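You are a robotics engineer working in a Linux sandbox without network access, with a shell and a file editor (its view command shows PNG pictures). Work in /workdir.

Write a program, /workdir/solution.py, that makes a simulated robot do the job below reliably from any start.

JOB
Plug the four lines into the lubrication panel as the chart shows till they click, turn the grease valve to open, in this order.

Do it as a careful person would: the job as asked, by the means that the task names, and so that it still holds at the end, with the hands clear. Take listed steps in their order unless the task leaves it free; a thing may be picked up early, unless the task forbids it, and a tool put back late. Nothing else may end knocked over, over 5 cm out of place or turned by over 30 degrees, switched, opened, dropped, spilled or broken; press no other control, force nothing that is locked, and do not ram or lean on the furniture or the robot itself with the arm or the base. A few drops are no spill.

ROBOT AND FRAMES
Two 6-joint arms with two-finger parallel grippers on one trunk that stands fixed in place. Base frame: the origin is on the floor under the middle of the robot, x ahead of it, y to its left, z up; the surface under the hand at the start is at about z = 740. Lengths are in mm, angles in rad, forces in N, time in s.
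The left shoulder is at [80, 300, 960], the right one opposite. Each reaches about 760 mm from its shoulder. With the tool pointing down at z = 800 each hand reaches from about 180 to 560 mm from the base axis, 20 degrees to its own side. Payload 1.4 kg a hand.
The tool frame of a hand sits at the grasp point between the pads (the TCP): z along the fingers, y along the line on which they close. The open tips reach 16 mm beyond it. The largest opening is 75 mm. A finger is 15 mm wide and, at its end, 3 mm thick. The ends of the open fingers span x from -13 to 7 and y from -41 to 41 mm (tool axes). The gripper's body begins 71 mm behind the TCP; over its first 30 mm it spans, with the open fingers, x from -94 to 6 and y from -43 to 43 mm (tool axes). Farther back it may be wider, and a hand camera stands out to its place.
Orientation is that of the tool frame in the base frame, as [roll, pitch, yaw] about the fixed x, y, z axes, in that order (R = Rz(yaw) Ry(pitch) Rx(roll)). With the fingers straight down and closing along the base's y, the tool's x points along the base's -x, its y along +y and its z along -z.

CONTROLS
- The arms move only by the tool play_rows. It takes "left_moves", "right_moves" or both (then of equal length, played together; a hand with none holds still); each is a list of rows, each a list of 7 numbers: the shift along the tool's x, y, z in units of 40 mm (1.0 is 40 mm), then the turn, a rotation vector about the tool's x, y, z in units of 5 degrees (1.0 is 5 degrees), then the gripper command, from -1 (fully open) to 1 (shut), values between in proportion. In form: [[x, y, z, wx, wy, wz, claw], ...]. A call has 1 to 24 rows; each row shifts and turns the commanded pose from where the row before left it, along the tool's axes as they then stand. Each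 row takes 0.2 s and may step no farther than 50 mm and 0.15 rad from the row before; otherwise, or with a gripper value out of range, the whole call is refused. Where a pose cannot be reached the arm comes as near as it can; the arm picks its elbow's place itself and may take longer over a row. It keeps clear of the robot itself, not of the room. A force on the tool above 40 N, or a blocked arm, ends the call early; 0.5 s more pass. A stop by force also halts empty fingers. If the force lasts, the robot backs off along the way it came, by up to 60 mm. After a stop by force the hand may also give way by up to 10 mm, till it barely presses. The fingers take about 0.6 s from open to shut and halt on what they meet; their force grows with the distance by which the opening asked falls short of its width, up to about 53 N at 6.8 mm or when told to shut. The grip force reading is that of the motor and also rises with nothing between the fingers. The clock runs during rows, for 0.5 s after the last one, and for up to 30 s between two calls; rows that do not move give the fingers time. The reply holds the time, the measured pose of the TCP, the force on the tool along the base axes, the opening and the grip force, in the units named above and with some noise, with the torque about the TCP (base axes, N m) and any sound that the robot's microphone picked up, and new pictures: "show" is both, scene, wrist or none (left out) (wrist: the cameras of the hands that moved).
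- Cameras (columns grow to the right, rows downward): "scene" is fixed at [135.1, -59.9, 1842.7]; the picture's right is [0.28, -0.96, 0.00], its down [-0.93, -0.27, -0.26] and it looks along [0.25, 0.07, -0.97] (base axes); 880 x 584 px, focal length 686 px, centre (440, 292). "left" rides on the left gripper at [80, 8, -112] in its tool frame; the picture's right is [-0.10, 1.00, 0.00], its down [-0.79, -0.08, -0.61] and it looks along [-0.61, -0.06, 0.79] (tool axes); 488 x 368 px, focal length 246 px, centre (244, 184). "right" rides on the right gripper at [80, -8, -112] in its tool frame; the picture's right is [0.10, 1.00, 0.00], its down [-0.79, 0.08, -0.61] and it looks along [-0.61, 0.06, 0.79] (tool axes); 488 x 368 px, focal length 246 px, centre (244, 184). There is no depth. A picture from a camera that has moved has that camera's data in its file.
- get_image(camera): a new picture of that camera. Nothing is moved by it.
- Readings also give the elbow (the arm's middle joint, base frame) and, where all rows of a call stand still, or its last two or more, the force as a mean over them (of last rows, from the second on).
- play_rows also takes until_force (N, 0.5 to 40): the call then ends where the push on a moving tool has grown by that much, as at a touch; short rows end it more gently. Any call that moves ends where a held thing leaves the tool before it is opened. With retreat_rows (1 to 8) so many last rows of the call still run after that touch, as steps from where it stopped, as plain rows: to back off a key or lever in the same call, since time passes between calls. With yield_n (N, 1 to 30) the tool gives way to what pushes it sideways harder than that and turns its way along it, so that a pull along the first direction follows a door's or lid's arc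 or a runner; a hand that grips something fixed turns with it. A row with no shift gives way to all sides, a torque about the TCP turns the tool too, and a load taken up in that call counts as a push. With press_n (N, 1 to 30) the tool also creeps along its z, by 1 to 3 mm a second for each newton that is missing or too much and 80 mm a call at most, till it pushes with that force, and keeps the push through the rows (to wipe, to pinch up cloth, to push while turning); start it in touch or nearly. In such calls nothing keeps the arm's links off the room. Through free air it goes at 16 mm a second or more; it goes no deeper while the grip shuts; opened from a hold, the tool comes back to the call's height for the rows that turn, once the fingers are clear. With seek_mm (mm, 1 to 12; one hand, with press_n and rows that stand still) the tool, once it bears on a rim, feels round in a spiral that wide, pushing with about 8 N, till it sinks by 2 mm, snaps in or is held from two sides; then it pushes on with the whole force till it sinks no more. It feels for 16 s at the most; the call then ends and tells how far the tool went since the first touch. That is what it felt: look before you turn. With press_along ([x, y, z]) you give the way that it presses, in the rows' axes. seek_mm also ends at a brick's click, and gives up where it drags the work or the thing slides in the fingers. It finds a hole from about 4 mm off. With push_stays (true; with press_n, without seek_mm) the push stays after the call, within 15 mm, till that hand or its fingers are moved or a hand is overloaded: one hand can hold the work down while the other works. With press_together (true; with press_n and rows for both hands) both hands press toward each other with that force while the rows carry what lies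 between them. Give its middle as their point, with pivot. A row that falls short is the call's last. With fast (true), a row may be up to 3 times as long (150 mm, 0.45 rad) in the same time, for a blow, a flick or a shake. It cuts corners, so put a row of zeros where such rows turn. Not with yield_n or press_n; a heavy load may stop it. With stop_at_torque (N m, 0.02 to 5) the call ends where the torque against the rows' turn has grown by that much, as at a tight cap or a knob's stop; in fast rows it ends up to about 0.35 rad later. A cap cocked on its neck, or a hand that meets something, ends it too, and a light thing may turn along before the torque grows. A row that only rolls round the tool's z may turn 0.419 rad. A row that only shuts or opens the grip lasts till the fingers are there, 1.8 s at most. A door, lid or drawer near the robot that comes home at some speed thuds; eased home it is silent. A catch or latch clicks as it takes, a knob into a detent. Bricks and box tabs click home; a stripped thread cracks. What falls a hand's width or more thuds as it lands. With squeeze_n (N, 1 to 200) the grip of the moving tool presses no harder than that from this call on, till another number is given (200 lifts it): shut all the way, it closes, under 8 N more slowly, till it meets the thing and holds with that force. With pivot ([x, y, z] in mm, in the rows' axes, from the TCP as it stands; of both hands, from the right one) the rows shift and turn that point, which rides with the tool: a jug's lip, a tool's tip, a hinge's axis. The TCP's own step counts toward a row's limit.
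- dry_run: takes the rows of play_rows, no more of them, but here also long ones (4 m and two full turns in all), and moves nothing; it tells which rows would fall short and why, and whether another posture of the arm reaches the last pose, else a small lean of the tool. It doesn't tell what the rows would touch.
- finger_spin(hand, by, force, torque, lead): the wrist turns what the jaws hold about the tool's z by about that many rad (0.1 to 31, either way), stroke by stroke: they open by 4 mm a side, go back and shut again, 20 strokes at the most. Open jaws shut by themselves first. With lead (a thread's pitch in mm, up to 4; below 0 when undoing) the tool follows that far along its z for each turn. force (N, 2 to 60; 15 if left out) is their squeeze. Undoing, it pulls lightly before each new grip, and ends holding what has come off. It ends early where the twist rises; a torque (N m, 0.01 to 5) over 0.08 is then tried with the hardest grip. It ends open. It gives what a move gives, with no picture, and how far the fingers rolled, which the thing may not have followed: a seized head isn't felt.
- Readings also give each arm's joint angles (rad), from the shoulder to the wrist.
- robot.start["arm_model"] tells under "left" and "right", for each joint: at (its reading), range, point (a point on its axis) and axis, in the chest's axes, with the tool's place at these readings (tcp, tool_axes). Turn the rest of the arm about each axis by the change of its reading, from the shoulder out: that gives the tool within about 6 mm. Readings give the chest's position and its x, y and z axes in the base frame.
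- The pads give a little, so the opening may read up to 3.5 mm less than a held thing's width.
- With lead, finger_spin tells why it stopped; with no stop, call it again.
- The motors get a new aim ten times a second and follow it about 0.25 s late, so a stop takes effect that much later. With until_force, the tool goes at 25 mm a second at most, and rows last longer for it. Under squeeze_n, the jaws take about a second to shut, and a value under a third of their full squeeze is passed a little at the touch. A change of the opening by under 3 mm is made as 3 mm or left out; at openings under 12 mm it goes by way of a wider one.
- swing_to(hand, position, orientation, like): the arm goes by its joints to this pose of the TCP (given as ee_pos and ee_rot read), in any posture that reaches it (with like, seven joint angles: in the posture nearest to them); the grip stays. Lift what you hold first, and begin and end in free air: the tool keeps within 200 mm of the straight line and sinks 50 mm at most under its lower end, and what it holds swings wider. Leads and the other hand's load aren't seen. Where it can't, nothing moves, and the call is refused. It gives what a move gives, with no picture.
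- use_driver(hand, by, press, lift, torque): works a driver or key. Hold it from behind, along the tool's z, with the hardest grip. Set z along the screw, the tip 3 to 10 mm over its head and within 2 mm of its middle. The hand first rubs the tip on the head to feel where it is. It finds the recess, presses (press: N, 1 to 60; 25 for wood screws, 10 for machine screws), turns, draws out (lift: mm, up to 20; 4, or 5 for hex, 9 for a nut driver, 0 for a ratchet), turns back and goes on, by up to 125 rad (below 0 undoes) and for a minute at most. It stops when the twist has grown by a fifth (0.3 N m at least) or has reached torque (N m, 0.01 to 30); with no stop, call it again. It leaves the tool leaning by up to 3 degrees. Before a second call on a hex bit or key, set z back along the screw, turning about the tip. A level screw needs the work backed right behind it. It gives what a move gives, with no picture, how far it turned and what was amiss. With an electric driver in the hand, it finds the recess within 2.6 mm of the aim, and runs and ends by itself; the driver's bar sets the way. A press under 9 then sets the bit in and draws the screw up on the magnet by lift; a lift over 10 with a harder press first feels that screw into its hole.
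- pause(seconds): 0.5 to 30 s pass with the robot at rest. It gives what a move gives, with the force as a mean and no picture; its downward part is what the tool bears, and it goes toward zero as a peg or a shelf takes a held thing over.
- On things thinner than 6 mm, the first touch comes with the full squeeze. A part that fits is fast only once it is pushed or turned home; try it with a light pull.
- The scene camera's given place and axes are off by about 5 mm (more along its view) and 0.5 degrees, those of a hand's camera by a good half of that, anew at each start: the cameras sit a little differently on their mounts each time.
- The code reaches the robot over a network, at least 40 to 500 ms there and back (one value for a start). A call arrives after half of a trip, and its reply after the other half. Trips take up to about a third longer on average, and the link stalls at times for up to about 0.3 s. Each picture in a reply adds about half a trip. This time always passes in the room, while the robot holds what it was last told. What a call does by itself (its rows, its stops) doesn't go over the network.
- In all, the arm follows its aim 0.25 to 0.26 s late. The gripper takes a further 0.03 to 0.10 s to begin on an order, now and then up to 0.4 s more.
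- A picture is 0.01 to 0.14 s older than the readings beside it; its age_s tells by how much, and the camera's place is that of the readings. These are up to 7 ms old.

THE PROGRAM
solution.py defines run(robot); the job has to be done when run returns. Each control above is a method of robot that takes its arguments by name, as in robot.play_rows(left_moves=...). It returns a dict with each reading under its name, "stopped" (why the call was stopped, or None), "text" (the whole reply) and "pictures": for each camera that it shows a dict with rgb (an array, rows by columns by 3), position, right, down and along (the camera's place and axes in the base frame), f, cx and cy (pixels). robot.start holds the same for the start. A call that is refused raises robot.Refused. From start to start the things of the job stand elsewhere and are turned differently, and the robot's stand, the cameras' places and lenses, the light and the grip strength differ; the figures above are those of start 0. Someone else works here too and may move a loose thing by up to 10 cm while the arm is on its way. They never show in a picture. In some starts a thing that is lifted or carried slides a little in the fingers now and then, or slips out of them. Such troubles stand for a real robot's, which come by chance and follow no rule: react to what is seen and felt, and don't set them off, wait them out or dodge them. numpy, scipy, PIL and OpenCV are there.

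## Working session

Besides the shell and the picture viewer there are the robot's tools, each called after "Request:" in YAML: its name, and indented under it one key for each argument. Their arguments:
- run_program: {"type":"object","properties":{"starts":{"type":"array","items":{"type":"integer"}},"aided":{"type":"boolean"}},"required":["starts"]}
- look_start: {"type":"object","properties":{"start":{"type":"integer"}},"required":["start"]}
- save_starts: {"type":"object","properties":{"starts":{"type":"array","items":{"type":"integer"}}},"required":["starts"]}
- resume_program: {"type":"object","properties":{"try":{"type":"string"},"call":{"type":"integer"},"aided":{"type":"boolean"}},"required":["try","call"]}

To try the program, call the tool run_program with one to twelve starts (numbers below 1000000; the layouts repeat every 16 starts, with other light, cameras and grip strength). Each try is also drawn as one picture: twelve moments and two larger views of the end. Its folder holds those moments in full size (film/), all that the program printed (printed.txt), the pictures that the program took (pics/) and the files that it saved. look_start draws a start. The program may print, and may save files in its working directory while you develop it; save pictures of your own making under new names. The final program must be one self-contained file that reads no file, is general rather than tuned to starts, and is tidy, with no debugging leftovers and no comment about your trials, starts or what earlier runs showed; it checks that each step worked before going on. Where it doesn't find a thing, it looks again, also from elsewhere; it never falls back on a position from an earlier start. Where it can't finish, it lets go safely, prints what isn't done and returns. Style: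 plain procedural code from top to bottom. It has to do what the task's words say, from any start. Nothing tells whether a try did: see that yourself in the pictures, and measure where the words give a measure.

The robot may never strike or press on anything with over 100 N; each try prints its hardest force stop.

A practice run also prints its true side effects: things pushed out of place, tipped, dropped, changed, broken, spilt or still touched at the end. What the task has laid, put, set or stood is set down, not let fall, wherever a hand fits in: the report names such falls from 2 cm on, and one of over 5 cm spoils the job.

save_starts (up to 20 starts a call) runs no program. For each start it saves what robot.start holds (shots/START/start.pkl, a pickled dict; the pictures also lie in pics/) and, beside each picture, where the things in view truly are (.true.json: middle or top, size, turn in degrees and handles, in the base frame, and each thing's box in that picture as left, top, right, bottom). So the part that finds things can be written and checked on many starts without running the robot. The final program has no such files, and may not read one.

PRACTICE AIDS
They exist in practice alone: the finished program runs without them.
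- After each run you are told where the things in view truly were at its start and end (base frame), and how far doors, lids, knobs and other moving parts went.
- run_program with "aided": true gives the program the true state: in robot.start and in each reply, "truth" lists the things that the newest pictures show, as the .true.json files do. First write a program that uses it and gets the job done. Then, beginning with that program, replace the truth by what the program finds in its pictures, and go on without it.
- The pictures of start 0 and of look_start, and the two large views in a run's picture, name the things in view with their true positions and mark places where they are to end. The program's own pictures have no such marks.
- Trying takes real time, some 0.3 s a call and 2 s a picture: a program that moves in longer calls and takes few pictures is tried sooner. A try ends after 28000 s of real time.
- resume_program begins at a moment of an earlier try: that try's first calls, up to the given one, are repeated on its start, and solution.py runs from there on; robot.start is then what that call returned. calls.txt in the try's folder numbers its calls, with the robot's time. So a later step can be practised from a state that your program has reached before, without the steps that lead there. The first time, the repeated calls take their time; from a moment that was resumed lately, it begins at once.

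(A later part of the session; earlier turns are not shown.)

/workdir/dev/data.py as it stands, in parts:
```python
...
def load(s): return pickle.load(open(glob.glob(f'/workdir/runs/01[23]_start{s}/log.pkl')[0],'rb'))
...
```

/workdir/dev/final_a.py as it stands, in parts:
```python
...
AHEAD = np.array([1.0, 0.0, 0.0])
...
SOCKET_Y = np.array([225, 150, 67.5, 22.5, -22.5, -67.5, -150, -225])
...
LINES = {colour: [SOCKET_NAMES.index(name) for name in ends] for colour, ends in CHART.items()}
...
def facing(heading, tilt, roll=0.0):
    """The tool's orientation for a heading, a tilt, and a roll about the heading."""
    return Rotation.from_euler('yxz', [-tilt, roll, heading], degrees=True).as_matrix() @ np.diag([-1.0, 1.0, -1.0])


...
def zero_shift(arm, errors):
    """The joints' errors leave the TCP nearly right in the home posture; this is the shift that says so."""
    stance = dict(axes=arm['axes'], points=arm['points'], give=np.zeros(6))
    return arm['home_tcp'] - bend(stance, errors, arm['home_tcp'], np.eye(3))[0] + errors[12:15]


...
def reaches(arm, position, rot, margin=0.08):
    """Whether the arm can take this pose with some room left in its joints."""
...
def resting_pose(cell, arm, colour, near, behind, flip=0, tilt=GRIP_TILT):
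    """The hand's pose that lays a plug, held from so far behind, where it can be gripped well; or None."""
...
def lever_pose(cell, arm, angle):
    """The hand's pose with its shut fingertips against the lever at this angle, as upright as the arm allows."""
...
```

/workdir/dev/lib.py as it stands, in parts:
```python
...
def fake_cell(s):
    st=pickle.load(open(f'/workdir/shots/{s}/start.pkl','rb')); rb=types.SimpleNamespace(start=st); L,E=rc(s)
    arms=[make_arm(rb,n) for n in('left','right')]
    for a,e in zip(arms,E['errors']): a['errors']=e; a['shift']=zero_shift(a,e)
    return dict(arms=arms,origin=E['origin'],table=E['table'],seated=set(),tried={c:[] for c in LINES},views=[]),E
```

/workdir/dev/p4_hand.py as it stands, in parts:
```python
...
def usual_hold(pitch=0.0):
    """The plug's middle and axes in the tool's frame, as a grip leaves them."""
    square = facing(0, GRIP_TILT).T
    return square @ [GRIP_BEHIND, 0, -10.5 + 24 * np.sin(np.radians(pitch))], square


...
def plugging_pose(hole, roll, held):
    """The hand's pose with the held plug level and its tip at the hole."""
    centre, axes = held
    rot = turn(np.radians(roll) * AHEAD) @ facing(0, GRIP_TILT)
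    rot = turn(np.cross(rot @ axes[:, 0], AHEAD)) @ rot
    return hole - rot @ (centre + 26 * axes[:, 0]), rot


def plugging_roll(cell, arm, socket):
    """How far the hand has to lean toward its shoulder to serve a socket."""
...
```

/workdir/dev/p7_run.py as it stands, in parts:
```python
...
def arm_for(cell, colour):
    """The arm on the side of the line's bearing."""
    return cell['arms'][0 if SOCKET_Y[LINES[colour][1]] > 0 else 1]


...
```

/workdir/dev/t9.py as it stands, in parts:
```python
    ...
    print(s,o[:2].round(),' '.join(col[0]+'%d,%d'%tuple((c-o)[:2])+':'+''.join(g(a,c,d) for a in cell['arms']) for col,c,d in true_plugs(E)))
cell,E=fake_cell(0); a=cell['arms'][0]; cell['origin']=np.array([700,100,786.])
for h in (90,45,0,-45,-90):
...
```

Request:
run_program:
  starts: [200,201,202,203,204,205,206,207]

```text
start 200: the program ran to its end; ended at 980 s after 680 calls; force stops 1, the hardest at 40 N; side effects: none; picture: runs/025_start200/film.png
truly, at the start (base frame, mm): red grease line middle [373.0, -60.0, 744.0]; red line plug middle [336.0, 191.0, 747.0], turned 92.0 degrees; red line plug middle [404.0, -312.0, 747.0], turned 90.0 degrees; yellow grease line middle [389.0, -45.0, 745.0]; yellow line plug middle [388.0, 207.0, 747.0], turned 117.0 degrees; yellow line plug middle [360.0, -297.0, 747.0], turned 177.0 degrees; blue grease line middle [337.0, 72.0, 746.0]; blue line plug middle [364.0, 323.0, 747.0], turned -94.0 degrees; blue line plug middle [357.0, -176.0, 747.0], turned 173.0 degrees; green grease line middle [295.0, -25.0, 744.0]; green line plug middle [303.0, 228.0, 747.0], turned 89.0 degrees; green line plug middle [288.0, -279.0, 747.0], turned 91.0 degrees; grease valve middle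 [540.0, -33.0, 826.0], turned to 0.0 degrees (shut 0.0, open 90.0); grease line chart middle [708.0, -181.0, 873.0], turned -95.0 degrees
truly, at the end (base frame, mm): red grease line middle [330.0, 114.0, 766.0]; red line plug middle [460.0, 77.0, 790.0], turned 57.0 degrees; red line plug middle [460.0, 160.0, 790.0], turned -116.0 degrees; yellow grease line middle [338.0, 114.0, 772.0]; yellow line plug middle [460.0, -12.0, 790.0], turned 63.0 degrees; yellow line plug middle [460.0, 235.0, 790.0], turned -141.0 degrees; blue grease line middle [339.0, -93.0, 771.0]; blue line plug middle [460.0, -215.0, 790.0], turned 7.0 degrees; blue line plug middle [460.0, 32.0, 790.0], turned -109.0 degrees; green grease line middle [329.0, -97.0, 765.0]; green line plug middle [460.0, -140.0, 790.0], turned -74.0 degrees; green line plug middle [460.0, -57.0, 790.0], turned -175.0 degrees; grease valve middle [583.0, 10.0, 826.0], turned to 90.0 degrees (shut 0.0, open 90.0); safety goggles middle [500.0, -680.0, 672.0], turned -60.0 degrees; grease line chart middle [708.0, -181.0, 873.0], turned -95.0 degrees
truly, parts that move: grease valve turns from 0 (shut) to 90 (open) degrees: 0 at the start, 0 to 90 on the way, 90 at the end
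All four lines are plugged in and the valve is open.

start 201: the program ran to its end; ended at 720 s after 511 calls; force stops 0; side effects: none; picture: runs/025_start201/film.png
truly, at the start (base frame, mm): red grease line middle [461.0, -28.0, 745.0]; red line plug middle [511.0, 220.0, 747.0], turned 99.0 degrees; red line plug middle [426.0, -278.0, 747.0], turned 127.0 degrees; yellow grease line middle [378.0, 248.0, 748.0]; yellow line plug middle [472.0, 282.0, 747.0], turned -12.0 degrees; yellow line plug middle [426.0, 420.0, 747.0], turned -39.0 degrees; blue grease line middle [471.0, -11.0, 744.0]; blue line plug middle [443.0, 241.0, 747.0], turned 76.0 degrees; blue line plug middle [515.0, -260.0, 747.0], turned 74.0 degrees; green grease line middle [343.0, -42.0, 744.0]; green line plug middle [342.0, 212.0, 747.0], turned 81.0 degrees; green line plug middle [346.0, -296.0, 747.0], turned 90.0 degrees; grease valve middle [590.0, 17.0, 826.0], turned to 0.0 degrees (shut 0.0, open 90.0); safety goggles middle [550.0, -630.0, 672.0], turned -60.0 degrees
truly, at the end (base frame, mm): red grease line middle [379.0, 165.0, 766.0]; red line plug middle [510.0, 127.0, 790.0], turned -56.0 degrees; red line plug middle [510.0, 210.0, 790.0], turned 123.0 degrees; yellow grease line middle [387.0, 162.0, 772.0]; yellow line plug middle [510.0, 285.0, 790.0], turned -89.0 degrees; yellow line plug middle [510.0, 38.0, 790.0], turned -91.0 degrees; blue grease line middle [388.0, -42.0, 771.0]; blue line plug middle [510.0, -165.0, 790.0], turned 14.0 degrees; blue line plug middle [510.0, 82.0, 790.0], turned -96.0 degrees; green grease line middle [380.0, -42.0, 765.0]; green line plug middle [510.0, -90.0, 790.0], turned -25.0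 degrees; green line plug middle [510.0, -7.0, 790.0], turned -176.0 degrees; grease valve middle [633.0, 60.0, 826.0], turned to 90.0 degrees (shut 0.0, open 90.0); safety goggles middle [550.0, -630.0, 672.0], turned -60.0 degrees
truly, parts that move: grease valve turns from 0 (shut) to 90 (open) degrees: 0 at the start, 0 to 90 on the way, 90 at the end
All four lines are plugged in and the valve is open.

start 202: the program ran to its end; ended at 952 s after 577 calls; force stops 2, the hardest at 40 N; side effects: none; picture: runs/025_start202/film.png
truly, at the start (base frame, mm): red grease line middle [434.0, -2.0, 744.0]; red line plug middle [406.0, 250.0, 747.0], turned 98.0 degrees; red line plug middle [462.0, -255.0, 747.0], turned 88.0 degrees; yellow grease line middle [307.0, -59.0, 744.0]; yellow line plug middle [321.0, 194.0, 747.0], turned 93.0 degrees; yellow line plug middle [294.0, -313.0, 747.0], turned 86.0 degrees; blue grease line middle [374.0, 90.0, 744.0]; blue line plug middle [360.0, 344.0, 747.0], turned 92.0 degrees; blue line plug middle [388.0, -164.0, 747.0], turned 92.0 degrees; green grease line middle [276.0, 86.0, 744.0]; green line plug middle [260.0, 340.0, 747.0], turned 95.0 degrees; green line plug middle [293.0, -167.0, 747.0], turned 95.0 degrees; grease valve middle [540.0, 17.0, 826.0], turned to 0.0 degrees (shut 0.0, open 90.0); safety goggles middle [500.0, -630.0, 672.0], turned -60.0 degrees
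truly, at the end (base frame, mm): red grease line middle [329.0, 169.0, 766.0]; red line plug middle [460.0, 127.0, 790.0], turned 71.0 degrees; red line plug middle [460.0, 210.0, 790.0], turned 144.0 degrees; yellow grease line middle [338.0, 164.0, 772.0]; yellow line plug middle [460.0, 38.0, 790.0], turned 43.0 degrees; yellow line plug middle [460.0, 285.0, 790.0], turned 89.0 degrees; blue grease line middle [338.0, -44.0, 771.0]; blue line plug middle [460.0, -165.0, 790.0], turned 78.0 degrees; blue line plug middle [460.0, 82.0, 790.0], turned 104.0 degrees; green grease line middle [330.0, -42.0, 765.0]; green line plug middle [460.0, -90.0, 790.0], turned 27.0 degrees; green line plug middle [460.0, -7.0, 790.0], turned -100.0 degrees; grease valve middle [583.0, 60.0, 826.0], turned to 90.0 degrees (shut 0.0, open 90.0); safety goggles middle [500.0, -630.0, 672.0], turned -60.0 degrees
truly, parts that move: grease valve turns from 0 (shut) to 90 (open) degrees: 0 at the start, 0 to 90 on the way, 90 at the end
All four lines are plugged in and the valve is open.

start 203: the program ran to its end; ended at 726 s after 500 calls; force stops 1, the hardest at 40 N; side effects: none; picture: runs/025_start203/film.png
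truly, at the start (base frame, mm): red grease line middle [455.0, -59.0, 745.0]; red line plug middle [435.0, 193.0, 747.0], turned -84.0 degrees; red line plug middle [451.0, -313.0, 747.0], turned 63.0 degrees; yellow grease line middle [403.0, 112.0, 744.0]; yellow line plug middle [425.0, 365.0, 747.0], turned 92.0 degrees; yellow line plug middle [381.0, -141.0, 747.0], turned 85.0 degrees; blue grease line middle [445.0, 75.0, 744.0]; blue line plug middle [484.0, 322.0, 747.0], turned 130.0 degrees; blue line plug middle [426.0, -171.0, 747.0], turned 149.0 degrees; green grease line middle [327.0, -1.0, 744.0]; green line plug middle [330.0, 253.0, 747.0], turned 91.0 degrees; green line plug middle [324.0, -255.0, 747.0], turned 90.0 degrees; grease valve middle [590.0, -33.0, 826.0], turned to 0.0 degrees (shut 0.0, open 90.0)
truly, at the end (base frame, mm): red grease line middle [379.0, 117.0, 766.0]; red line plug middle [510.0, 77.0, 790.0], turned 82.0 degrees; red line plug middle [510.0, 160.0, 790.0], turned -138.0 degrees; yellow grease line middle [388.0, 113.0, 772.0]; yellow line plug middle [510.0, -12.0, 790.0], turned 81.0 degrees; yellow line plug middle [510.0, 235.0, 790.0], turned 170.0 degrees; blue grease line middle [389.0, -93.0, 771.0]; blue line plug middle [510.0, -215.0, 790.0], turned 42.0 degrees; blue line plug middle [510.0, 32.0, 790.0], turned -161.0 degrees; green grease line middle [380.0, -92.0, 765.0]; green line plug middle [510.0, -140.0, 790.0], turned 37.0 degrees; green line plug middle [510.0, -57.0, 790.0], turned 173.0 degrees; grease valve middle [633.0, 10.0, 826.0], turned to 90.0 degrees (shut 0.0, open 90.0); safety goggles middle [550.0, -680.0, 672.0], turned -60.0 degrees
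truly, parts that move: grease valve turns from 0 (shut) to 90 (open) degrees: 0 at the start, 0 to 90 on the way, 90 at the end
All four lines are plugged in and the valve is open.

start 204: the program ran to its end; ended at 665 s after 500 calls; force stops 1, the hardest at 40 N; side effects: none; picture: runs/025_start204/film.png
truly, at the start (base frame, mm): red grease line middle [486.0, -82.0, 745.0]; red line plug middle [505.0, 168.0, 747.0], turned 145.0 degrees; red line plug middle [447.0, -332.0, 747.0], turned 13.0 degrees; yellow grease line middle [424.0, 86.0, 745.0]; yellow line plug middle [436.0, 338.0, 747.0], turned 108.0 degrees; yellow line plug middle [365.0, -155.0, 747.0], turned -117.0 degrees; blue grease line middle [464.0, -76.0, 744.0]; blue line plug middle [440.0, 177.0, 747.0], turned 96.0 degrees; blue line plug middle [491.0, -328.0, 747.0], turned 64.0 degrees; green grease line middle [379.0, 45.0, 744.0]; green line plug middle [316.0, 290.0, 747.0], turned 122.0 degrees; green line plug middle [439.0, -200.0, 747.0], turned 35.0 degrees; grease valve middle [590.0, -33.0, 826.0], turned to 0.0 degrees (shut 0.0, open 90.0)
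truly, at the end (base frame, mm): red grease line middle [380.0, 115.0, 766.0]; red line plug middle [510.0, 77.0, 790.0], turned -52.0 degrees; red line plug middle [510.0, 160.0, 790.0], turned 100.0 degrees; yellow grease line middle [388.0, 114.0, 772.0]; yellow line plug middle [510.0, -12.0, 790.0], turned -18.0 degrees; yellow line plug middle [510.0, 235.0, 790.0], turned 89.0 degrees; blue grease line middle [389.0, -93.0, 771.0]; blue line plug middle [510.0, -215.0, 790.0], turned 65.0 degrees; blue line plug middle [510.0, 32.0, 790.0], turned -99.0 degrees; green grease line middle [380.0, -93.0, 765.0]; green line plug middle [510.0, -140.0, 790.0], turned 56.0 degrees; green line plug middle [510.0, -57.0, 790.0], turned 107.0 degrees; grease valve middle [633.0, 10.0, 826.0], turned to 90.0 degrees (shut 0.0, open 90.0); safety goggles middle [550.0, -680.0, 672.0], turned -60.0 degrees
truly, parts that move: grease valve turns from 0 (shut) to 90 (open) degrees: 0 at the start, 0 to 90 on the way, 90 at the end
All four lines are plugged in and the valve is open.

start 205: the program ran to its end; ended at 702 s after 521 calls; force stops 1, the hardest at 40 N; side effects: none; picture: runs/025_start205/film.png
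truly, at the start (base frame, mm): red grease line middle [486.0, -37.0, 744.0]; red line plug middle [502.0, 216.0, 747.0], turned 88.0 degrees; red line plug middle [470.0, -291.0, 747.0], turned 78.0 degrees; yellow grease line middle [379.0, -127.0, 745.0]; yellow line plug middle [380.0, 127.0, 747.0], turned 116.0 degrees; yellow line plug middle [376.0, -380.0, 747.0], turned 92.0 degrees; blue grease line middle [406.0, 15.0, 744.0]; blue line plug middle [387.0, 268.0, 747.0], turned 94.0 degrees; blue line plug middle [425.0, -238.0, 747.0], turned 90.0 degrees; green grease line middle [377.0, -140.0, 744.0]; green line plug middle [328.0, 107.0, 747.0], turned 56.0 degrees; green line plug middle [431.0, -385.0, 747.0], turned 55.0 degrees; grease valve middle [590.0, -83.0, 826.0], turned to 0.0 degrees (shut 0.0, open 90.0); grease line chart middle [813.0, -226.0, 873.0], turned -77.0 degrees
truly, at the end (base frame, mm): red grease line middle [379.0, 68.0, 766.0]; red line plug middle [510.0, 27.0, 790.0], turned 16.0 degrees; red line plug middle [510.0, 110.0, 790.0], turned 91.0 degrees; yellow grease line middle [388.0, 64.0, 772.0]; yellow line plug middle [510.0, -62.0, 790.0], turned -88.0 degrees; yellow line plug middle [510.0, 185.0, 790.0], turned -140.0 degrees; blue grease line middle [388.0, -142.0, 771.0]; blue line plug middle [510.0, -265.0, 790.0], turned 74.0 degrees; blue line plug middle [510.0, -18.0, 790.0], turned 128.0 degrees; green grease line middle [379.0, -148.0, 765.0]; green line plug middle [510.0, -190.0, 790.0], turned 89.0 degrees; green line plug middle [510.0, -107.0, 790.0], turned 163.0 degrees; grease valve middle [633.0, -40.0, 826.0], turned to 90.0 degrees (shut 0.0, open 90.0); safety goggles middle [550.0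, -730.0, 672.0], turned -60.0 degrees
truly, parts that move: grease valve turns from 0 (shut) to 90 (open) degrees: 0 at the start, 0 to 90 on the way, 90 at the end
All four lines are plugged in and the valve is open.

start 206: the program ran to its end; ended at 921 s after 671 calls; force stops 1, the hardest at 40 N; side effects: none; picture: runs/025_start206/film.png
truly, at the start (base frame, mm): red grease line middle [374.0, -33.0, 746.0]; red line plug middle [237.0, -13.0, 747.0], turned 147.0 degrees; red line plug middle [410.0, -251.0, 747.0], turned 179.0 degrees; yellow grease line middle [376.0, 153.0, 744.0]; yellow line plug middle [419.0, 404.0, 747.0], turned 80.0 degrees; yellow line plug middle [340.0, -98.0, 747.0], turned 74.0 degrees; blue grease line middle [342.0, 86.0, 744.0]; blue line plug middle [365.0, 339.0, 747.0], turned 84.0 degrees; blue line plug middle [321.0, -167.0, 747.0], turned 83.0 degrees; green grease line middle [220.0, 28.0, 744.0]; green line plug middle [228.0, 282.0, 747.0], turned 101.0 degrees; green line plug middle [216.0, -226.0, 747.0], turned 91.0 degrees; grease valve middle [490.0, 17.0, 826.0], turned to 0.0 degrees (shut 0.0, open 90.0); grease line chart middle [693.0, -117.0, 873.0], turned -93.0 degrees; safety goggles middle [450.0, -630.0, 672.0], turned -60.0 degrees
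truly, at the end (base frame, mm): red grease line middle [279.0, 168.0, 772.0]; red line plug middle [410.0, 127.0, 790.0], turned 91.0 degrees; red line plug middle [410.0, 210.0, 789.0], turned -86.0 degrees; yellow grease line middle [290.0, 165.0, 766.0]; yellow line plug middle [410.0, 38.0, 790.0], turned 77.0 degrees; yellow line plug middle [410.0, 285.0, 790.0], turned 100.0 degrees; blue grease line middle [289.0, -43.0, 771.0]; blue line plug middle [410.0, -165.0, 790.0], turned -92.0 degrees; blue line plug middle [410.0, 83.0, 790.0], turned 110.0 degrees; green grease line middle [280.0, -43.0, 765.0]; green line plug middle [410.0, -90.0, 790.0], turned 74.0 degrees; green line plug middle [410.0, -7.0, 790.0], turned -148.0 degrees; grease valve middle [533.0, 60.0, 826.0], turned to 90.0 degrees (shut 0.0, open 90.0); safety goggles middle [450.0, -630.0, 672.0], turned -60.0 degrees
truly, parts that move: grease valve turns from 0 (shut) to 90 (open) degrees: 0 at the start, 0 to 90 on the way, 90 at the end
All four lines are plugged in and the valve is open.

start 207: the program ran to its end; ended at 1014 s after 554 calls; force stops 0; side effects: none; picture: runs/025_start207/film.png
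truly, at the start (base frame, mm): red grease line middle [478.0, 121.0, 747.0]; red line plug middle [513.0, 368.0, 747.0], turned -178.0 degrees; red line plug middle [369.0, -102.0, 747.0], turned -42.0 degrees; yellow grease line middle [484.0, -30.0, 744.0]; yellow line plug middle [495.0, 221.0, 747.0], turned 85.0 degrees; yellow line plug middle [512.0, -281.0, 747.0], turned 103.0 degrees; blue grease line middle [445.0, 185.0, 745.0]; blue line plug middle [467.0, 438.0, 747.0], turned 118.0 degrees; blue line plug middle [424.0, -67.0, 747.0], turned 118.0 degrees; green grease line middle [435.0, 65.0, 744.0]; green line plug middle [436.0, 316.0, 747.0], turned 52.0 degrees; green line plug middle [443.0, -186.0, 747.0], turned 52.0 degrees; grease valve middle [590.0, 17.0, 826.0], turned to 0.0 degrees (shut 0.0, open 90.0); safety goggles middle [550.0, -630.0, 672.0], turned -60.0 degrees
truly, at the end (base frame, mm): red grease line middle [379.0, 166.0, 766.0]; red line plug middle [510.0, 127.0, 790.0], turned 90.0 degrees; red line plug middle [510.0, 210.0, 790.0], turned 89.0 degrees; yellow grease line middle [388.0, 163.0, 774.0]; yellow line plug middle [510.0, 38.0, 790.0], turned 87.0 degrees; yellow line plug middle [510.0, 285.0, 790.0], turned 82.0 degrees; blue grease line middle [389.0, -43.0, 771.0]; blue line plug middle [510.0, -165.0, 790.0], turned -63.0 degrees; blue line plug middle [510.0, 82.0, 790.0], turned -92.0 degrees; green grease line middle [380.0, -43.0, 765.0]; green line plug middle [510.0, -90.0, 790.0], turned -84.0 degrees; green line plug middle [510.0, -7.0, 790.0], turned 113.0 degrees; grease valve middle [633.0, 60.0, 826.0], turned to 90.0 degrees (shut 0.0, open 90.0); safety goggles middle [550.0, -630.0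, 672.0], turned -60.0 degrees
truly, parts that move: grease valve turns from 0 (shut) to 90 (open) degrees: 0 at the start, 0 to 90 on the way, 90 at the end
All four lines are plugged in and the valve is open.
```

View /workdir/runs/025_start206/film.png

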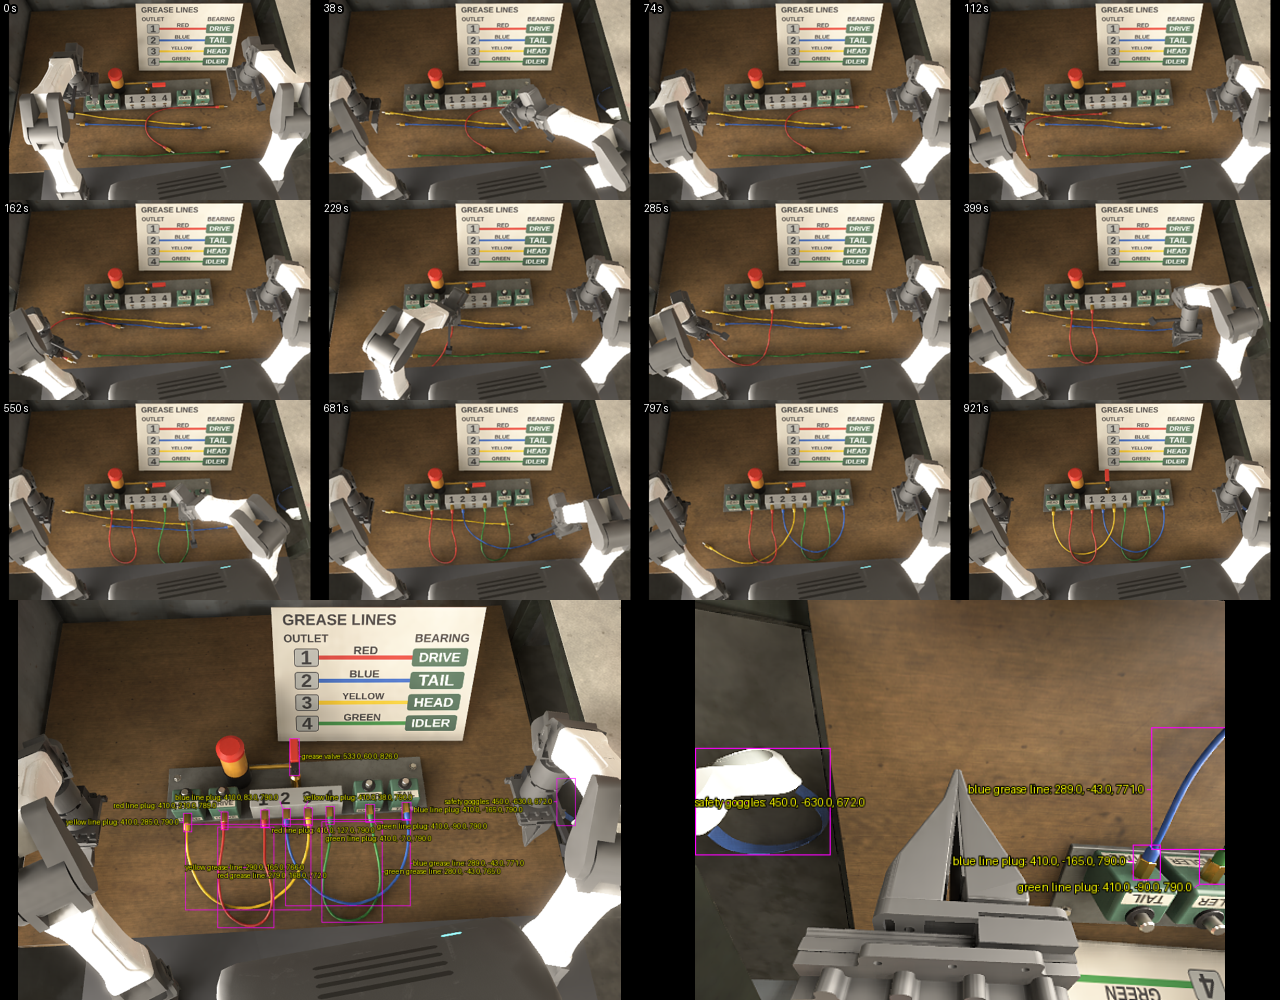

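```bash
cd /workdir; ls runs/025_start206; for d in runs/025_start*; do echo $d $(cut -d' ' -f4- $d/calls.txt | sort | uniq -c | tr '\n' ';' | cut -c1-300); done
```

```text
calls.txt
film
film.png
pics
printed.txt
solution.py
runs/025_start200 680 play_rows;
runs/025_start201 511 play_rows;
runs/025_start202 577 play_rows;
runs/025_start203 500 play_rows;
runs/025_start204 500 play_rows;
runs/025_start205 521 play_rows;
runs/025_start206 671 play_rows;
runs/025_start207 554 play_rows;
```

Request:
run_program:
  starts: [208,209,210,211,212,213,214,215]

```text
start 208: the program ran to its end; ended at 721 s after 508 calls; force stops 3, the hardest at 40 N; side effects: none; picture: runs/026_start208/film.png
truly, at the start (base frame, mm): red grease line middle [407.0, -75.0, 744.0]; red line plug middle [404.0, 179.0, 747.0], turned 92.0 degrees; red line plug middle [408.0, -329.0, 747.0], turned 82.0 degrees; yellow grease line middle [328.0, 182.0, 744.0]; yellow line plug middle [329.0, 436.0, 747.0], turned 96.0 degrees; yellow line plug middle [328.0, -72.0, 747.0], turned 88.0 degrees; blue grease line middle [437.0, 150.0, 744.0]; blue line plug middle [424.0, 404.0, 747.0], turned 92.0 degrees; blue line plug middle [449.0, -104.0, 747.0], turned 92.0 degrees; green grease line middle [283.0, -65.0, 744.0]; green line plug middle [286.0, 189.0, 747.0], turned 91.0 degrees; green line plug middle [282.0, -319.0, 747.0], turned 90.0 degrees; grease valve middle [540.0, 17.0, 826.0], turned to 0.0 degrees (shut 0.0, open 90.0); safety goggles middle [500.0, -630.0, 672.0], turned -60.0 degrees; grease line chart middle [785.0, -117.0, 873.0], turned -99.0 degrees
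truly, at the end (base frame, mm): red grease line middle [329.0, 168.0, 766.0]; red line plug middle [460.0, 127.0, 790.0], turned 81.0 degrees; red line plug middle [460.0, 210.0, 790.0], turned 100.0 degrees; yellow grease line middle [339.0, 163.0, 772.0]; yellow line plug middle [460.0, 38.0, 790.0], turned -70.0 degrees; yellow line plug middle [460.0, 285.0, 790.0], turned 86.0 degrees; blue grease line middle [339.0, -41.0, 771.0]; blue line plug middle [460.0, -165.0, 790.0], turned 38.0 degrees; blue line plug middle [460.0, 83.0, 790.0], turned -95.0 degrees; green grease line middle [330.0, -42.0, 765.0]; green line plug middle [460.0, -90.0, 790.0], turned 83.0 degrees; green line plug middle [460.0, -7.0, 790.0], turned 155.0 degrees; grease valve middle [583.0, 60.0, 826.0], turned to 90.0 degrees (shut 0.0, open 90.0); safety goggles middle [500.0, -630.0, 672.0], turned -60.0 degrees
truly, parts that move: grease valve turns from 0 (shut) to 90 (open) degrees: 0 at the start, 0 to 90 on the way, 90 at the end
All four lines are plugged in and the valve is open.

start 209: the program ran to its end; ended at 880 s after 582 calls; force stops 1, the hardest at 40 N; side effects: none; picture: runs/026_start209/film.png
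truly, at the start (base frame, mm): red grease line middle [495.0, 10.0, 744.0]; red line plug middle [501.0, 263.0, 747.0], turned 176.0 degrees; red line plug middle [540.0, -237.0, 747.0], turned 17.0 degrees; yellow grease line middle [467.0, 149.0, 744.0]; yellow line plug middle [455.0, 403.0, 747.0], turned 94.0 degrees; yellow line plug middle [481.0, -105.0, 747.0], turned 94.0 degrees; blue grease line middle [398.0, 180.0, 744.0]; blue line plug middle [392.0, 433.0, 747.0], turned 90.0 degrees; blue line plug middle [404.0, -74.0, 747.0], turned 90.0 degrees; green grease line middle [315.0, 180.0, 744.0]; green line plug middle [314.0, 434.0, 747.0], turned 92.0 degrees; green line plug middle [316.0, -74.0, 747.0], turned 91.0 degrees; grease valve middle [590.0, 67.0, 826.0], turned to 0.0 degrees (shut 0.0, open 90.0); safety goggles middle [550.0, -580.0, 672.0], turned -60.0 degrees
truly, at the end (base frame, mm): red grease line middle [379.0, 219.0, 767.0]; red line plug middle [510.0, 177.0, 790.0], turned 90.0 degrees; red line plug middle [510.0, 260.0, 790.0], turned 89.0 degrees; yellow grease line middle [388.0, 214.0, 773.0]; yellow line plug middle [510.0, 88.0, 790.0], turned 89.0 degrees; yellow line plug middle [510.0, 335.0, 790.0], turned 110.0 degrees; blue grease line middle [388.0, 8.0, 771.0]; blue line plug middle [510.0, -115.0, 790.0], turned 90.0 degrees; blue line plug middle [510.0, 132.0, 790.0], turned 92.0 degrees; green grease line middle [379.0, 3.0, 765.0]; green line plug middle [510.0, -40.0, 790.0], turned -59.0 degrees; green line plug middle [510.0, 43.0, 790.0], turned -94.0 degrees; grease valve middle [633.0, 110.0, 826.0], turned to 90.0 degrees (shut 0.0, open 90.0); safety goggles middle [550.0, -580.0, 672.0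], turned -60.0 degrees
truly, parts that move: grease valve turns from 0 (shut) to 90 (open) degrees: 0 at the start, 0 to 90 on the way, 90 at the end
All four lines are plugged in and the valve is open.

start 210: the program ran to its end; ended at 1039 s after 668 calls; force stops 0; side effects: none; picture: runs/026_start210/film.png
truly, at the start (base frame, mm): red grease line middle [406.0, -74.0, 744.0]; red line plug middle [406.0, 180.0, 747.0], turned 91.0 degrees; red line plug middle [404.0, -328.0, 747.0], turned 81.0 degrees; yellow grease line middle [394.0, 42.0, 744.0]; yellow line plug middle [402.0, 296.0, 747.0], turned 95.0 degrees; yellow line plug middle [386.0, -212.0, 747.0], turned 87.0 degrees; blue grease line middle [331.0, 26.0, 744.0]; blue line plug middle [345.0, 280.0, 747.0], turned 86.0 degrees; blue line plug middle [317.0, -227.0, 747.0], turned 86.0 degrees; green grease line middle [227.0, -15.0, 744.0]; green line plug middle [239.0, 238.0, 747.0], turned 89.0 degrees; green line plug middle [216.0, -269.0, 747.0], turned 88.0 degrees; grease valve middle [490.0, 17.0, 826.0], turned to 0.0 degrees (shut 0.0, open 90.0); safety goggles middle [450.0, -630.0, 672.0], turned -60.0 degrees; grease line chart middle [750.0, 94.0, 873.0], turned -82.0 degrees
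truly, at the end (base frame, mm): red grease line middle [279.0, 165.0, 766.0]; red line plug middle [410.0, 127.0, 790.0], turned 3.0 degrees; red line plug middle [410.0, 210.0, 790.0], turned 92.0 degrees; yellow grease line middle [288.0, 163.0, 772.0]; yellow line plug middle [410.0, 38.0, 790.0], turned 87.0 degrees; yellow line plug middle [410.0, 285.0, 790.0], turned 89.0 degrees; blue grease line middle [288.0, -43.0, 771.0]; blue line plug middle [410.0, -165.0, 790.0], turned 81.0 degrees; blue line plug middle [410.0, 82.0, 790.0], turned 112.0 degrees; green grease line middle [279.0, -42.0, 765.0]; green line plug middle [410.0, -90.0, 790.0], turned 88.0 degrees; green line plug middle [410.0, -7.0, 790.0], turned -101.0 degrees; grease valve middle [533.0, 60.0, 826.0], turned to 90.0 degrees (shut 0.0, open 90.0); safety goggles middle [450.0, -630.0, 672.0], turned -60.0 degrees
truly, parts that move: grease valve turns from 0 (shut) to 90 (open) degrees: 0 at the start, 0 to 90 on the way, 90 at the end
All four lines are plugged in and the valve is open.

start 211: the program ran to its end; ended at 930 s after 624 calls; force stops 1, the hardest at 40 N; side effects: none; picture: runs/026_start211/film.png
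truly, at the start (base frame, mm): red grease line middle [490.0, 55.0, 745.0]; red line plug middle [455.0, 305.0, 747.0], turned 137.0 degrees; red line plug middle [504.0, -197.0, 747.0], turned 50.0 degrees; yellow grease line middle [490.0, -97.0, 744.0]; yellow line plug middle [503.0, 157.0, 747.0], turned 91.0 degrees; yellow line plug middle [482.0, -351.0, 747.0], turned 89.0 degrees; blue grease line middle [471.0, 67.0, 746.0]; blue line plug middle [496.0, 318.0, 747.0], turned 83.0 degrees; blue line plug middle [440.0, -185.0, 747.0], turned 114.0 degrees; green grease line middle [341.0, 71.0, 744.0]; green line plug middle [346.0, 325.0, 747.0], turned 90.0 degrees; green line plug middle [337.0, -183.0, 747.0], turned 90.0 degrees; grease valve middle [590.0, -33.0, 826.0], turned to 0.0 degrees (shut 0.0, open 90.0); grease line chart middle [759.0, -131.0, 873.0], turned -91.0 degrees
truly, at the end (base frame, mm): red grease line middle [379.0, 117.0, 765.0]; red line plug middle [510.0, 77.0, 790.0], turned -14.0 degrees; red line plug middle [509.0, 160.0, 790.0], turned 160.0 degrees; yellow grease line middle [389.0, 112.0, 773.0]; yellow line plug middle [510.0, -12.0, 790.0], turned -90.0 degrees; yellow line plug middle [510.0, 235.0, 790.0], turned -91.0 degrees; blue grease line middle [389.0, -93.0, 771.0]; blue line plug middle [510.0, -215.0, 790.0], turned -15.0 degrees; blue line plug middle [510.0, 32.0, 790.0], turned 134.0 degrees; green grease line middle [379.0, -94.0, 765.0]; green line plug middle [510.0, -140.0, 790.0], turned -50.0 degrees; green line plug middle [510.0, -57.0, 790.0], turned 121.0 degrees; grease valve middle [633.0, 10.0, 826.0], turned to 89.7 degrees (shut 0.0, open 90.0); safety goggles middle [550.0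, -680.0, 672.0], turned -60.0 degrees
truly, parts that move: grease valve turns from 0 (shut) to 90 (open) degrees: 0 at the start, 0 to 89.7 on the way, 89.7 at the end
All four lines are plugged in and the valve is open.

start 212: the program ran to its end; ended at 877 s after 632 calls; force stops 3, the hardest at 40 N; side effects: none; picture: runs/026_start212/film.png
truly, at the start (base frame, mm): red grease line middle [451.0, -10.0, 744.0]; red line plug middle [443.0, 243.0, 747.0], turned 94.0 degrees; red line plug middle [460.0, -264.0, 747.0], turned 11.0 degrees; yellow grease line middle [335.0, -94.0, 744.0]; yellow line plug middle [319.0, 160.0, 747.0], turned 100.0 degrees; yellow line plug middle [351.0, -347.0, 747.0], turned 92.0 degrees; blue grease line middle [422.0, -91.0, 744.0]; blue line plug middle [379.0, 160.0, 747.0], turned 100.0 degrees; blue line plug middle [465.0, -341.0, 747.0], turned 109.0 degrees; green grease line middle [288.0, 51.0, 744.0]; green line plug middle [309.0, 304.0, 747.0], turned 87.0 degrees; green line plug middle [269.0, -202.0, 747.0], turned 86.0 degrees; grease valve middle [540.0, -83.0, 826.0], turned to 0.0 degrees (shut 0.0, open 90.0)
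truly, at the end (base frame, mm): red grease line middle [329.0, 69.0, 766.0]; red line plug middle [460.0, 27.0, 790.0], turned -80.0 degrees; red line plug middle [460.0, 110.0, 790.0], turned 134.0 degrees; yellow grease line middle [339.0, 64.0, 772.0]; yellow line plug middle [460.0, -62.0, 790.0], turned 79.0 degrees; yellow line plug middle [460.0, 185.0, 790.0], turned -133.0 degrees; blue grease line middle [338.0, -143.0, 771.0]; blue line plug middle [460.0, -265.0, 790.0], turned 72.0 degrees; blue line plug middle [460.0, -18.0, 790.0], turned -122.0 degrees; green grease line middle [329.0, -144.0, 765.0]; green line plug middle [460.0, -190.0, 790.0], turned 89.0 degrees; green line plug middle [460.0, -107.0, 790.0], turned 95.0 degrees; grease valve middle [583.0, -40.0, 826.0], turned to 90.0 degrees (shut 0.0, open 90.0); safety goggles middle [500.0, -730.0, 672.0], turned -60.0 degrees
truly, parts that move: grease valve turns from 0 (shut) to 90 (open) degrees: 0 at the start, 0 to 90 on the way, 90 at the end
All four lines are plugged in and the valve is open.

start 213: the program ran to its end; ended at 829 s after 473 calls; force stops 0; side effects: none; picture: runs/026_start213/film.png
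truly, at the start (base frame, mm): red grease line middle [512.0, -185.0, 744.0]; red line plug middle [511.0, 70.0, 747.0], turned 83.0 degrees; red line plug middle [520.0, -438.0, 747.0], turned 83.0 degrees; yellow grease line middle [415.0, -7.0, 744.0]; yellow line plug middle [389.0, 243.0, 747.0], turned 111.0 degrees; yellow line plug middle [383.0, -256.0, 747.0], turned 76.0 degrees; blue grease line middle [441.0, -82.0, 745.0]; blue line plug middle [463.0, 171.0, 747.0], turned 92.0 degrees; blue line plug middle [403.0, -332.0, 747.0], turned -101.0 degrees; green grease line middle [397.0, -155.0, 745.0]; green line plug middle [345.0, 93.0, 747.0], turned 63.0 degrees; green line plug middle [461.0, -400.0, 747.0], turned 44.0 degrees; grease line chart middle [844.0, -244.0, 873.0], turned -89.0 degrees
truly, at the end (base frame, mm): red grease line middle [380.0, 19.0, 766.0]; red line plug middle [510.0, -23.0, 790.0], turned 76.0 degrees; red line plug middle [510.0, 60.0, 790.0], turned 146.0 degrees; yellow grease line middle [388.0, 12.0, 772.0]; yellow line plug middle [510.0, -112.0, 790.0], turned -86.0 degrees; yellow line plug middle [510.0, 135.0, 790.0], turned -108.0 degrees; blue grease line middle [388.0, -193.0, 770.0]; blue line plug middle [510.0, -315.0, 790.0], turned 1.0 degrees; blue line plug middle [510.0, -68.0, 790.0], turned 129.0 degrees; green grease line middle [380.0, -199.0, 765.0]; green line plug middle [510.0, -240.0, 790.0], turned -82.0 degrees; green line plug middle [510.0, -157.0, 790.0], turned 126.0 degrees; grease valve middle [633.0, -90.0, 826.0], turned to 90.0 degrees (shut 0.0, open 90.0); safety goggles middle [550.0, -780.0, 672.0], turned -60.0 degrees
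truly, parts that move: grease valve turns from 0 (shut) to 90 (open) degrees: 0 at the start, 0 to 90 on the way, 90 at the end
All four lines are plugged in and the valve is open.

start 214: the program ran to its end; ended at 783 s after 542 calls; force stops 0; side effects: none; picture: runs/026_start214/film.png
truly, at the start (base frame, mm): red grease line middle [440.0, 32.0, 744.0]; red line plug middle [434.0, 286.0, 747.0], turned 95.0 degrees; red line plug middle [442.0, -222.0, 747.0], turned 83.0 degrees; yellow grease line middle [412.0, -113.0, 770.0]; yellow line plug middle [540.0, 51.0, 808.0], turned 106.0 degrees; yellow line plug middle [425.0, -349.0, 747.0], turned 12.0 degrees; blue grease line middle [360.0, -40.0, 744.0]; blue line plug middle [348.0, 213.0, 747.0], turned 91.0 degrees; blue line plug middle [372.0, -294.0, 747.0], turned 92.0 degrees; green grease line middle [288.0, -14.0, 744.0]; green line plug middle [287.0, 240.0, 747.0], turned 92.0 degrees; green line plug middle [290.0, -268.0, 747.0], turned 91.0 degrees; grease valve middle [540.0, -83.0, 826.0], turned to 0.0 degrees (shut 0.0, open 90.0); grease line chart middle [718.0, -62.0, 873.0], turned -89.0 degrees
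truly, at the end (base frame, mm): red grease line middle [329.0, 68.0, 766.0]; red line plug middle [460.0, 27.0, 790.0], turned 70.0 degrees; red line plug middle [460.0, 110.0, 790.0], turned 151.0 degrees; yellow grease line middle [338.0, 62.0, 772.0]; yellow line plug middle [460.0, -63.0, 790.0], turned 90.0 degrees; yellow line plug middle [460.0, 185.0, 790.0], turned 90.0 degrees; blue grease line middle [338.0, -143.0, 771.0]; blue line plug middle [460.0, -265.0, 790.0], turned -20.0 degrees; blue line plug middle [460.0, -18.0, 790.0], turned 125.0 degrees; green grease line middle [329.0, -145.0, 765.0]; green line plug middle [460.0, -190.0, 790.0], turned -14.0 degrees; green line plug middle [460.0, -107.0, 790.0], turned 121.0 degrees; grease valve middle [583.0, -40.0, 826.0], turned to 90.0 degrees (shut 0.0, open 90.0); safety goggles middle [500.0, -730.0, 672.0], turned -60.0 degrees
truly, parts that move: grease valve turns from 0 (shut) to 90 (open) degrees: 0 at the start, 0 to 90 on the way, 90 at the end
All four lines are plugged in and the valve is open.

start 215: the program ran to its end; ended at 789 s after 580 calls; force stops 1, the hardest at 40 N; side effects: none; picture: runs/026_start215/film.png
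truly, at the start (base frame, mm): red grease line middle [454.0, -115.0, 744.0]; red line plug middle [459.0, 137.0, 747.0], turned 51.0 degrees; red line plug middle [485.0, -363.0, 747.0], turned 118.0 degrees; yellow grease line middle [413.0, 51.0, 745.0]; yellow line plug middle [479.0, 294.0, 747.0], turned -97.0 degrees; yellow line plug middle [376.0, -198.0, 747.0], turned 126.0 degrees; blue grease line middle [471.0, 123.0, 744.0]; blue line plug middle [442.0, 375.0, 747.0], turned 85.0 degrees; blue line plug middle [509.0, -128.0, 747.0], turned 97.0 degrees; green grease line middle [413.0, 29.0, 747.0]; green line plug middle [385.0, 278.0, 747.0], turned 76.0 degrees; green line plug middle [498.0, -208.0, 747.0], turned -85.0 degrees; grease valve middle [590.0, -33.0, 826.0], turned to 0.0 degrees (shut 0.0, open 90.0)
truly, at the end (base frame, mm): red grease line middle [380.0, 114.0, 766.0]; red line plug middle [510.0, 77.0, 790.0], turned 35.0 degrees; red line plug middle [510.0, 160.0, 790.0], turned 39.0 degrees; yellow grease line middle [388.0, 114.0, 772.0]; yellow line plug middle [510.0, -12.0, 790.0], turned 10.0 degrees; yellow line plug middle [510.0, 235.0, 790.0], turned -134.0 degrees; blue grease line middle [388.0, -92.0, 769.0]; blue line plug middle [510.0, -215.0, 790.0], turned -26.0 degrees; blue line plug middle [510.0, 32.0, 790.0], turned 123.0 degrees; green grease line middle [386.0, -105.0, 768.0]; green line plug middle [510.0, -57.0, 790.0], turned 89.0 degrees; green line plug middle [510.0, -140.0, 790.0], turned 94.0 degrees; grease valve middle [633.0, 9.0, 826.0], turned to 89.2 degrees (shut 0.0, open 90.0); safety goggles middle [550.0, -680.0, 672.0], turned -60.0 degrees
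truly, parts that move: grease valve turns from 0 (shut) to 90 (open) degrees: 0 at the start, 0 to 89.2 on the way, 89.2 at the end
All four lines are plugged in and the valve is open.
```

View /workdir/runs/026_start215/film.png

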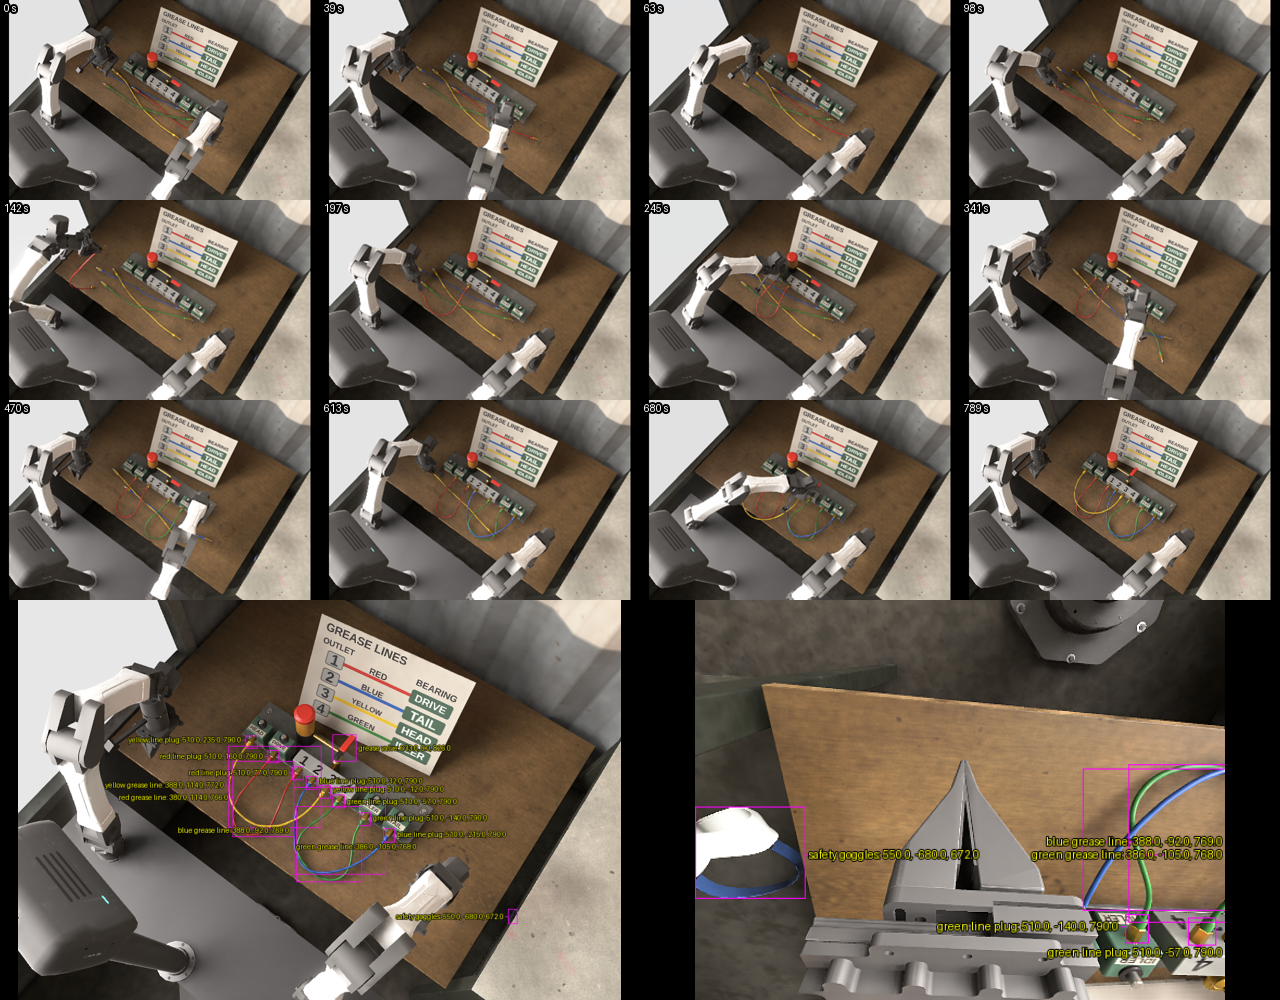

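```bash
cd /workdir; for d in runs/02[56]_start*; do echo -n "${d##*start}:$(ls $d/pics/*.png | wc -l) "; done; echo; ls runs/026_start215/film
```

```text
200:111 201:92 202:96 203:87 204:88 205:91 206:115 207:96 208:89 209:98 210:112 211:109 212:112 213:83 214:99 215:103 
00_0s.png
01_39s.png
02_63s.png
03_98s.png
04_142s.png
05_197s.png
06_245s.png
07_341s.png
08_470s.png
09_613s.png
10_680s.png
11_789s.png
```

```bash
cd /workdir; cat > dev/t37.py <<'E'
exec(open('/workdir/dev/lib.py').read())
cell,E=fake_cell(0)
for a in cell['arms']: a['errors']*=0; a['shift']=zero_shift(a,a['errors'])
st=[(-75, 45, 60, 0, 28, 0), (-60, 160, 50, 0, 30, 0), (-55, 130, 105, -28, 2, 0),(-70, 30, 70, 32, 22, 0), (-90, 185, 65, -42, 35, 0), (-130, 90, 100, 0, 12, 0),(-50, 110, 45, 8, 38, 12), (-50, 0, 60, -10, 22, -10),(-60, 90, 50, 0, 30, 0), (-50, -30, 50, 0, 32, 0), (-60, 130, 80, 20, 15, 0)]
for x in (440,490,540,590,640):
    row=[]
    for y in (-140,-90,10,110,160):
        cell['origin']=o=np.array([x-72.,y,787]); cell['table']=737; bad=[]
        for c in LINES:
            arm=arm_for(cell,c)
            for k in LINES[c]:
                roll=plugging_roll(cell,arm,k); p,r=plugging_pose(o+[0,SOCKET_Y[k],0],roll,usual_hold())
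                if not (reaches(arm,p+20*AHEAD,r,.03) and reaches(arm,p-30*AHEAD,r,.03)): bad.append('s%d'%k)
        for arm in cell['arms']:
            s=arm['side']; n=sum(reaches(arm,o+[a,s*b,c],facing(s*h,t,s*r)) for a,b,c,h,t,r in st)
            if n<6: bad.append('cal%s%d'%(arm['name'][0],n))
            if resting_pose(cell,arm,'red',o+[-100,s*300,-46],7) is None: bad.append('rest'+arm['name'][0])
        if min(max(lever_pose(cell,arm,a)[2] for a in (0,45,90)) for arm in cell['arms'])>50: bad.append('valve')
        row.append('%d:%s'%(y,','.join(bad) or 'ok'))
    print(x,' | '.join(row))
E
sed -i 's/^cell,E=fake_cell(0)/cell,E=fake_cell(0); coloured=lambda v,c,p: np.zeros(p.shape[:-1])/' dev/t37.py; python3 dev/t37.py; python3 - <<'E'
import pickle,glob,collections,re
C=collections.Counter()
for f in glob.glob('/workdir/runs/02[34]_start*/log.pkl'):
    L,M=pickle.load(open(f,'rb'))
    for c in M['calls']:
        if c['stopped']: C[re.sub(r'\d+','N',c['stopped'])[:200]]+=1
for k,v in C.most_common(): print(v,k)
E
```

```text
440 -140:s7,s5,s6 | -90:s7,s6 | 10:s7,s0 | 110:s2,s1,s0 | 160:s2,s1
490 -140:ok | -90:ok | 10:ok | 110:ok | 160:ok
540 -140:ok | -90:ok | 10:ok | 110:ok | 160:ok
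590 -140:ok | -90:ok | 10:ok | 110:ok | 160:calr4
640 -140:s4,call2 | -90:ok | 10:valve | 110:s3,calr4 | 160:s3,calr2
21 stopped in row N (left hand): the arm was blocked; the commanded pose is now the measured one
18 stopped in row N (right hand): the arm was blocked; the commanded pose is now the measured one
4 stopped in row N (right hand): the force on the tool passed its limit at N N (the readings are from after the stop); the commanded pose is now the measured one
2 stopped in row N (left hand): the held thing left the tool; the commanded pose is now the measured one
2 stopped in row N (left hand): the force on the tool passed its limit at N N (the readings are from after the stop); the commanded pose is now the measured one
```

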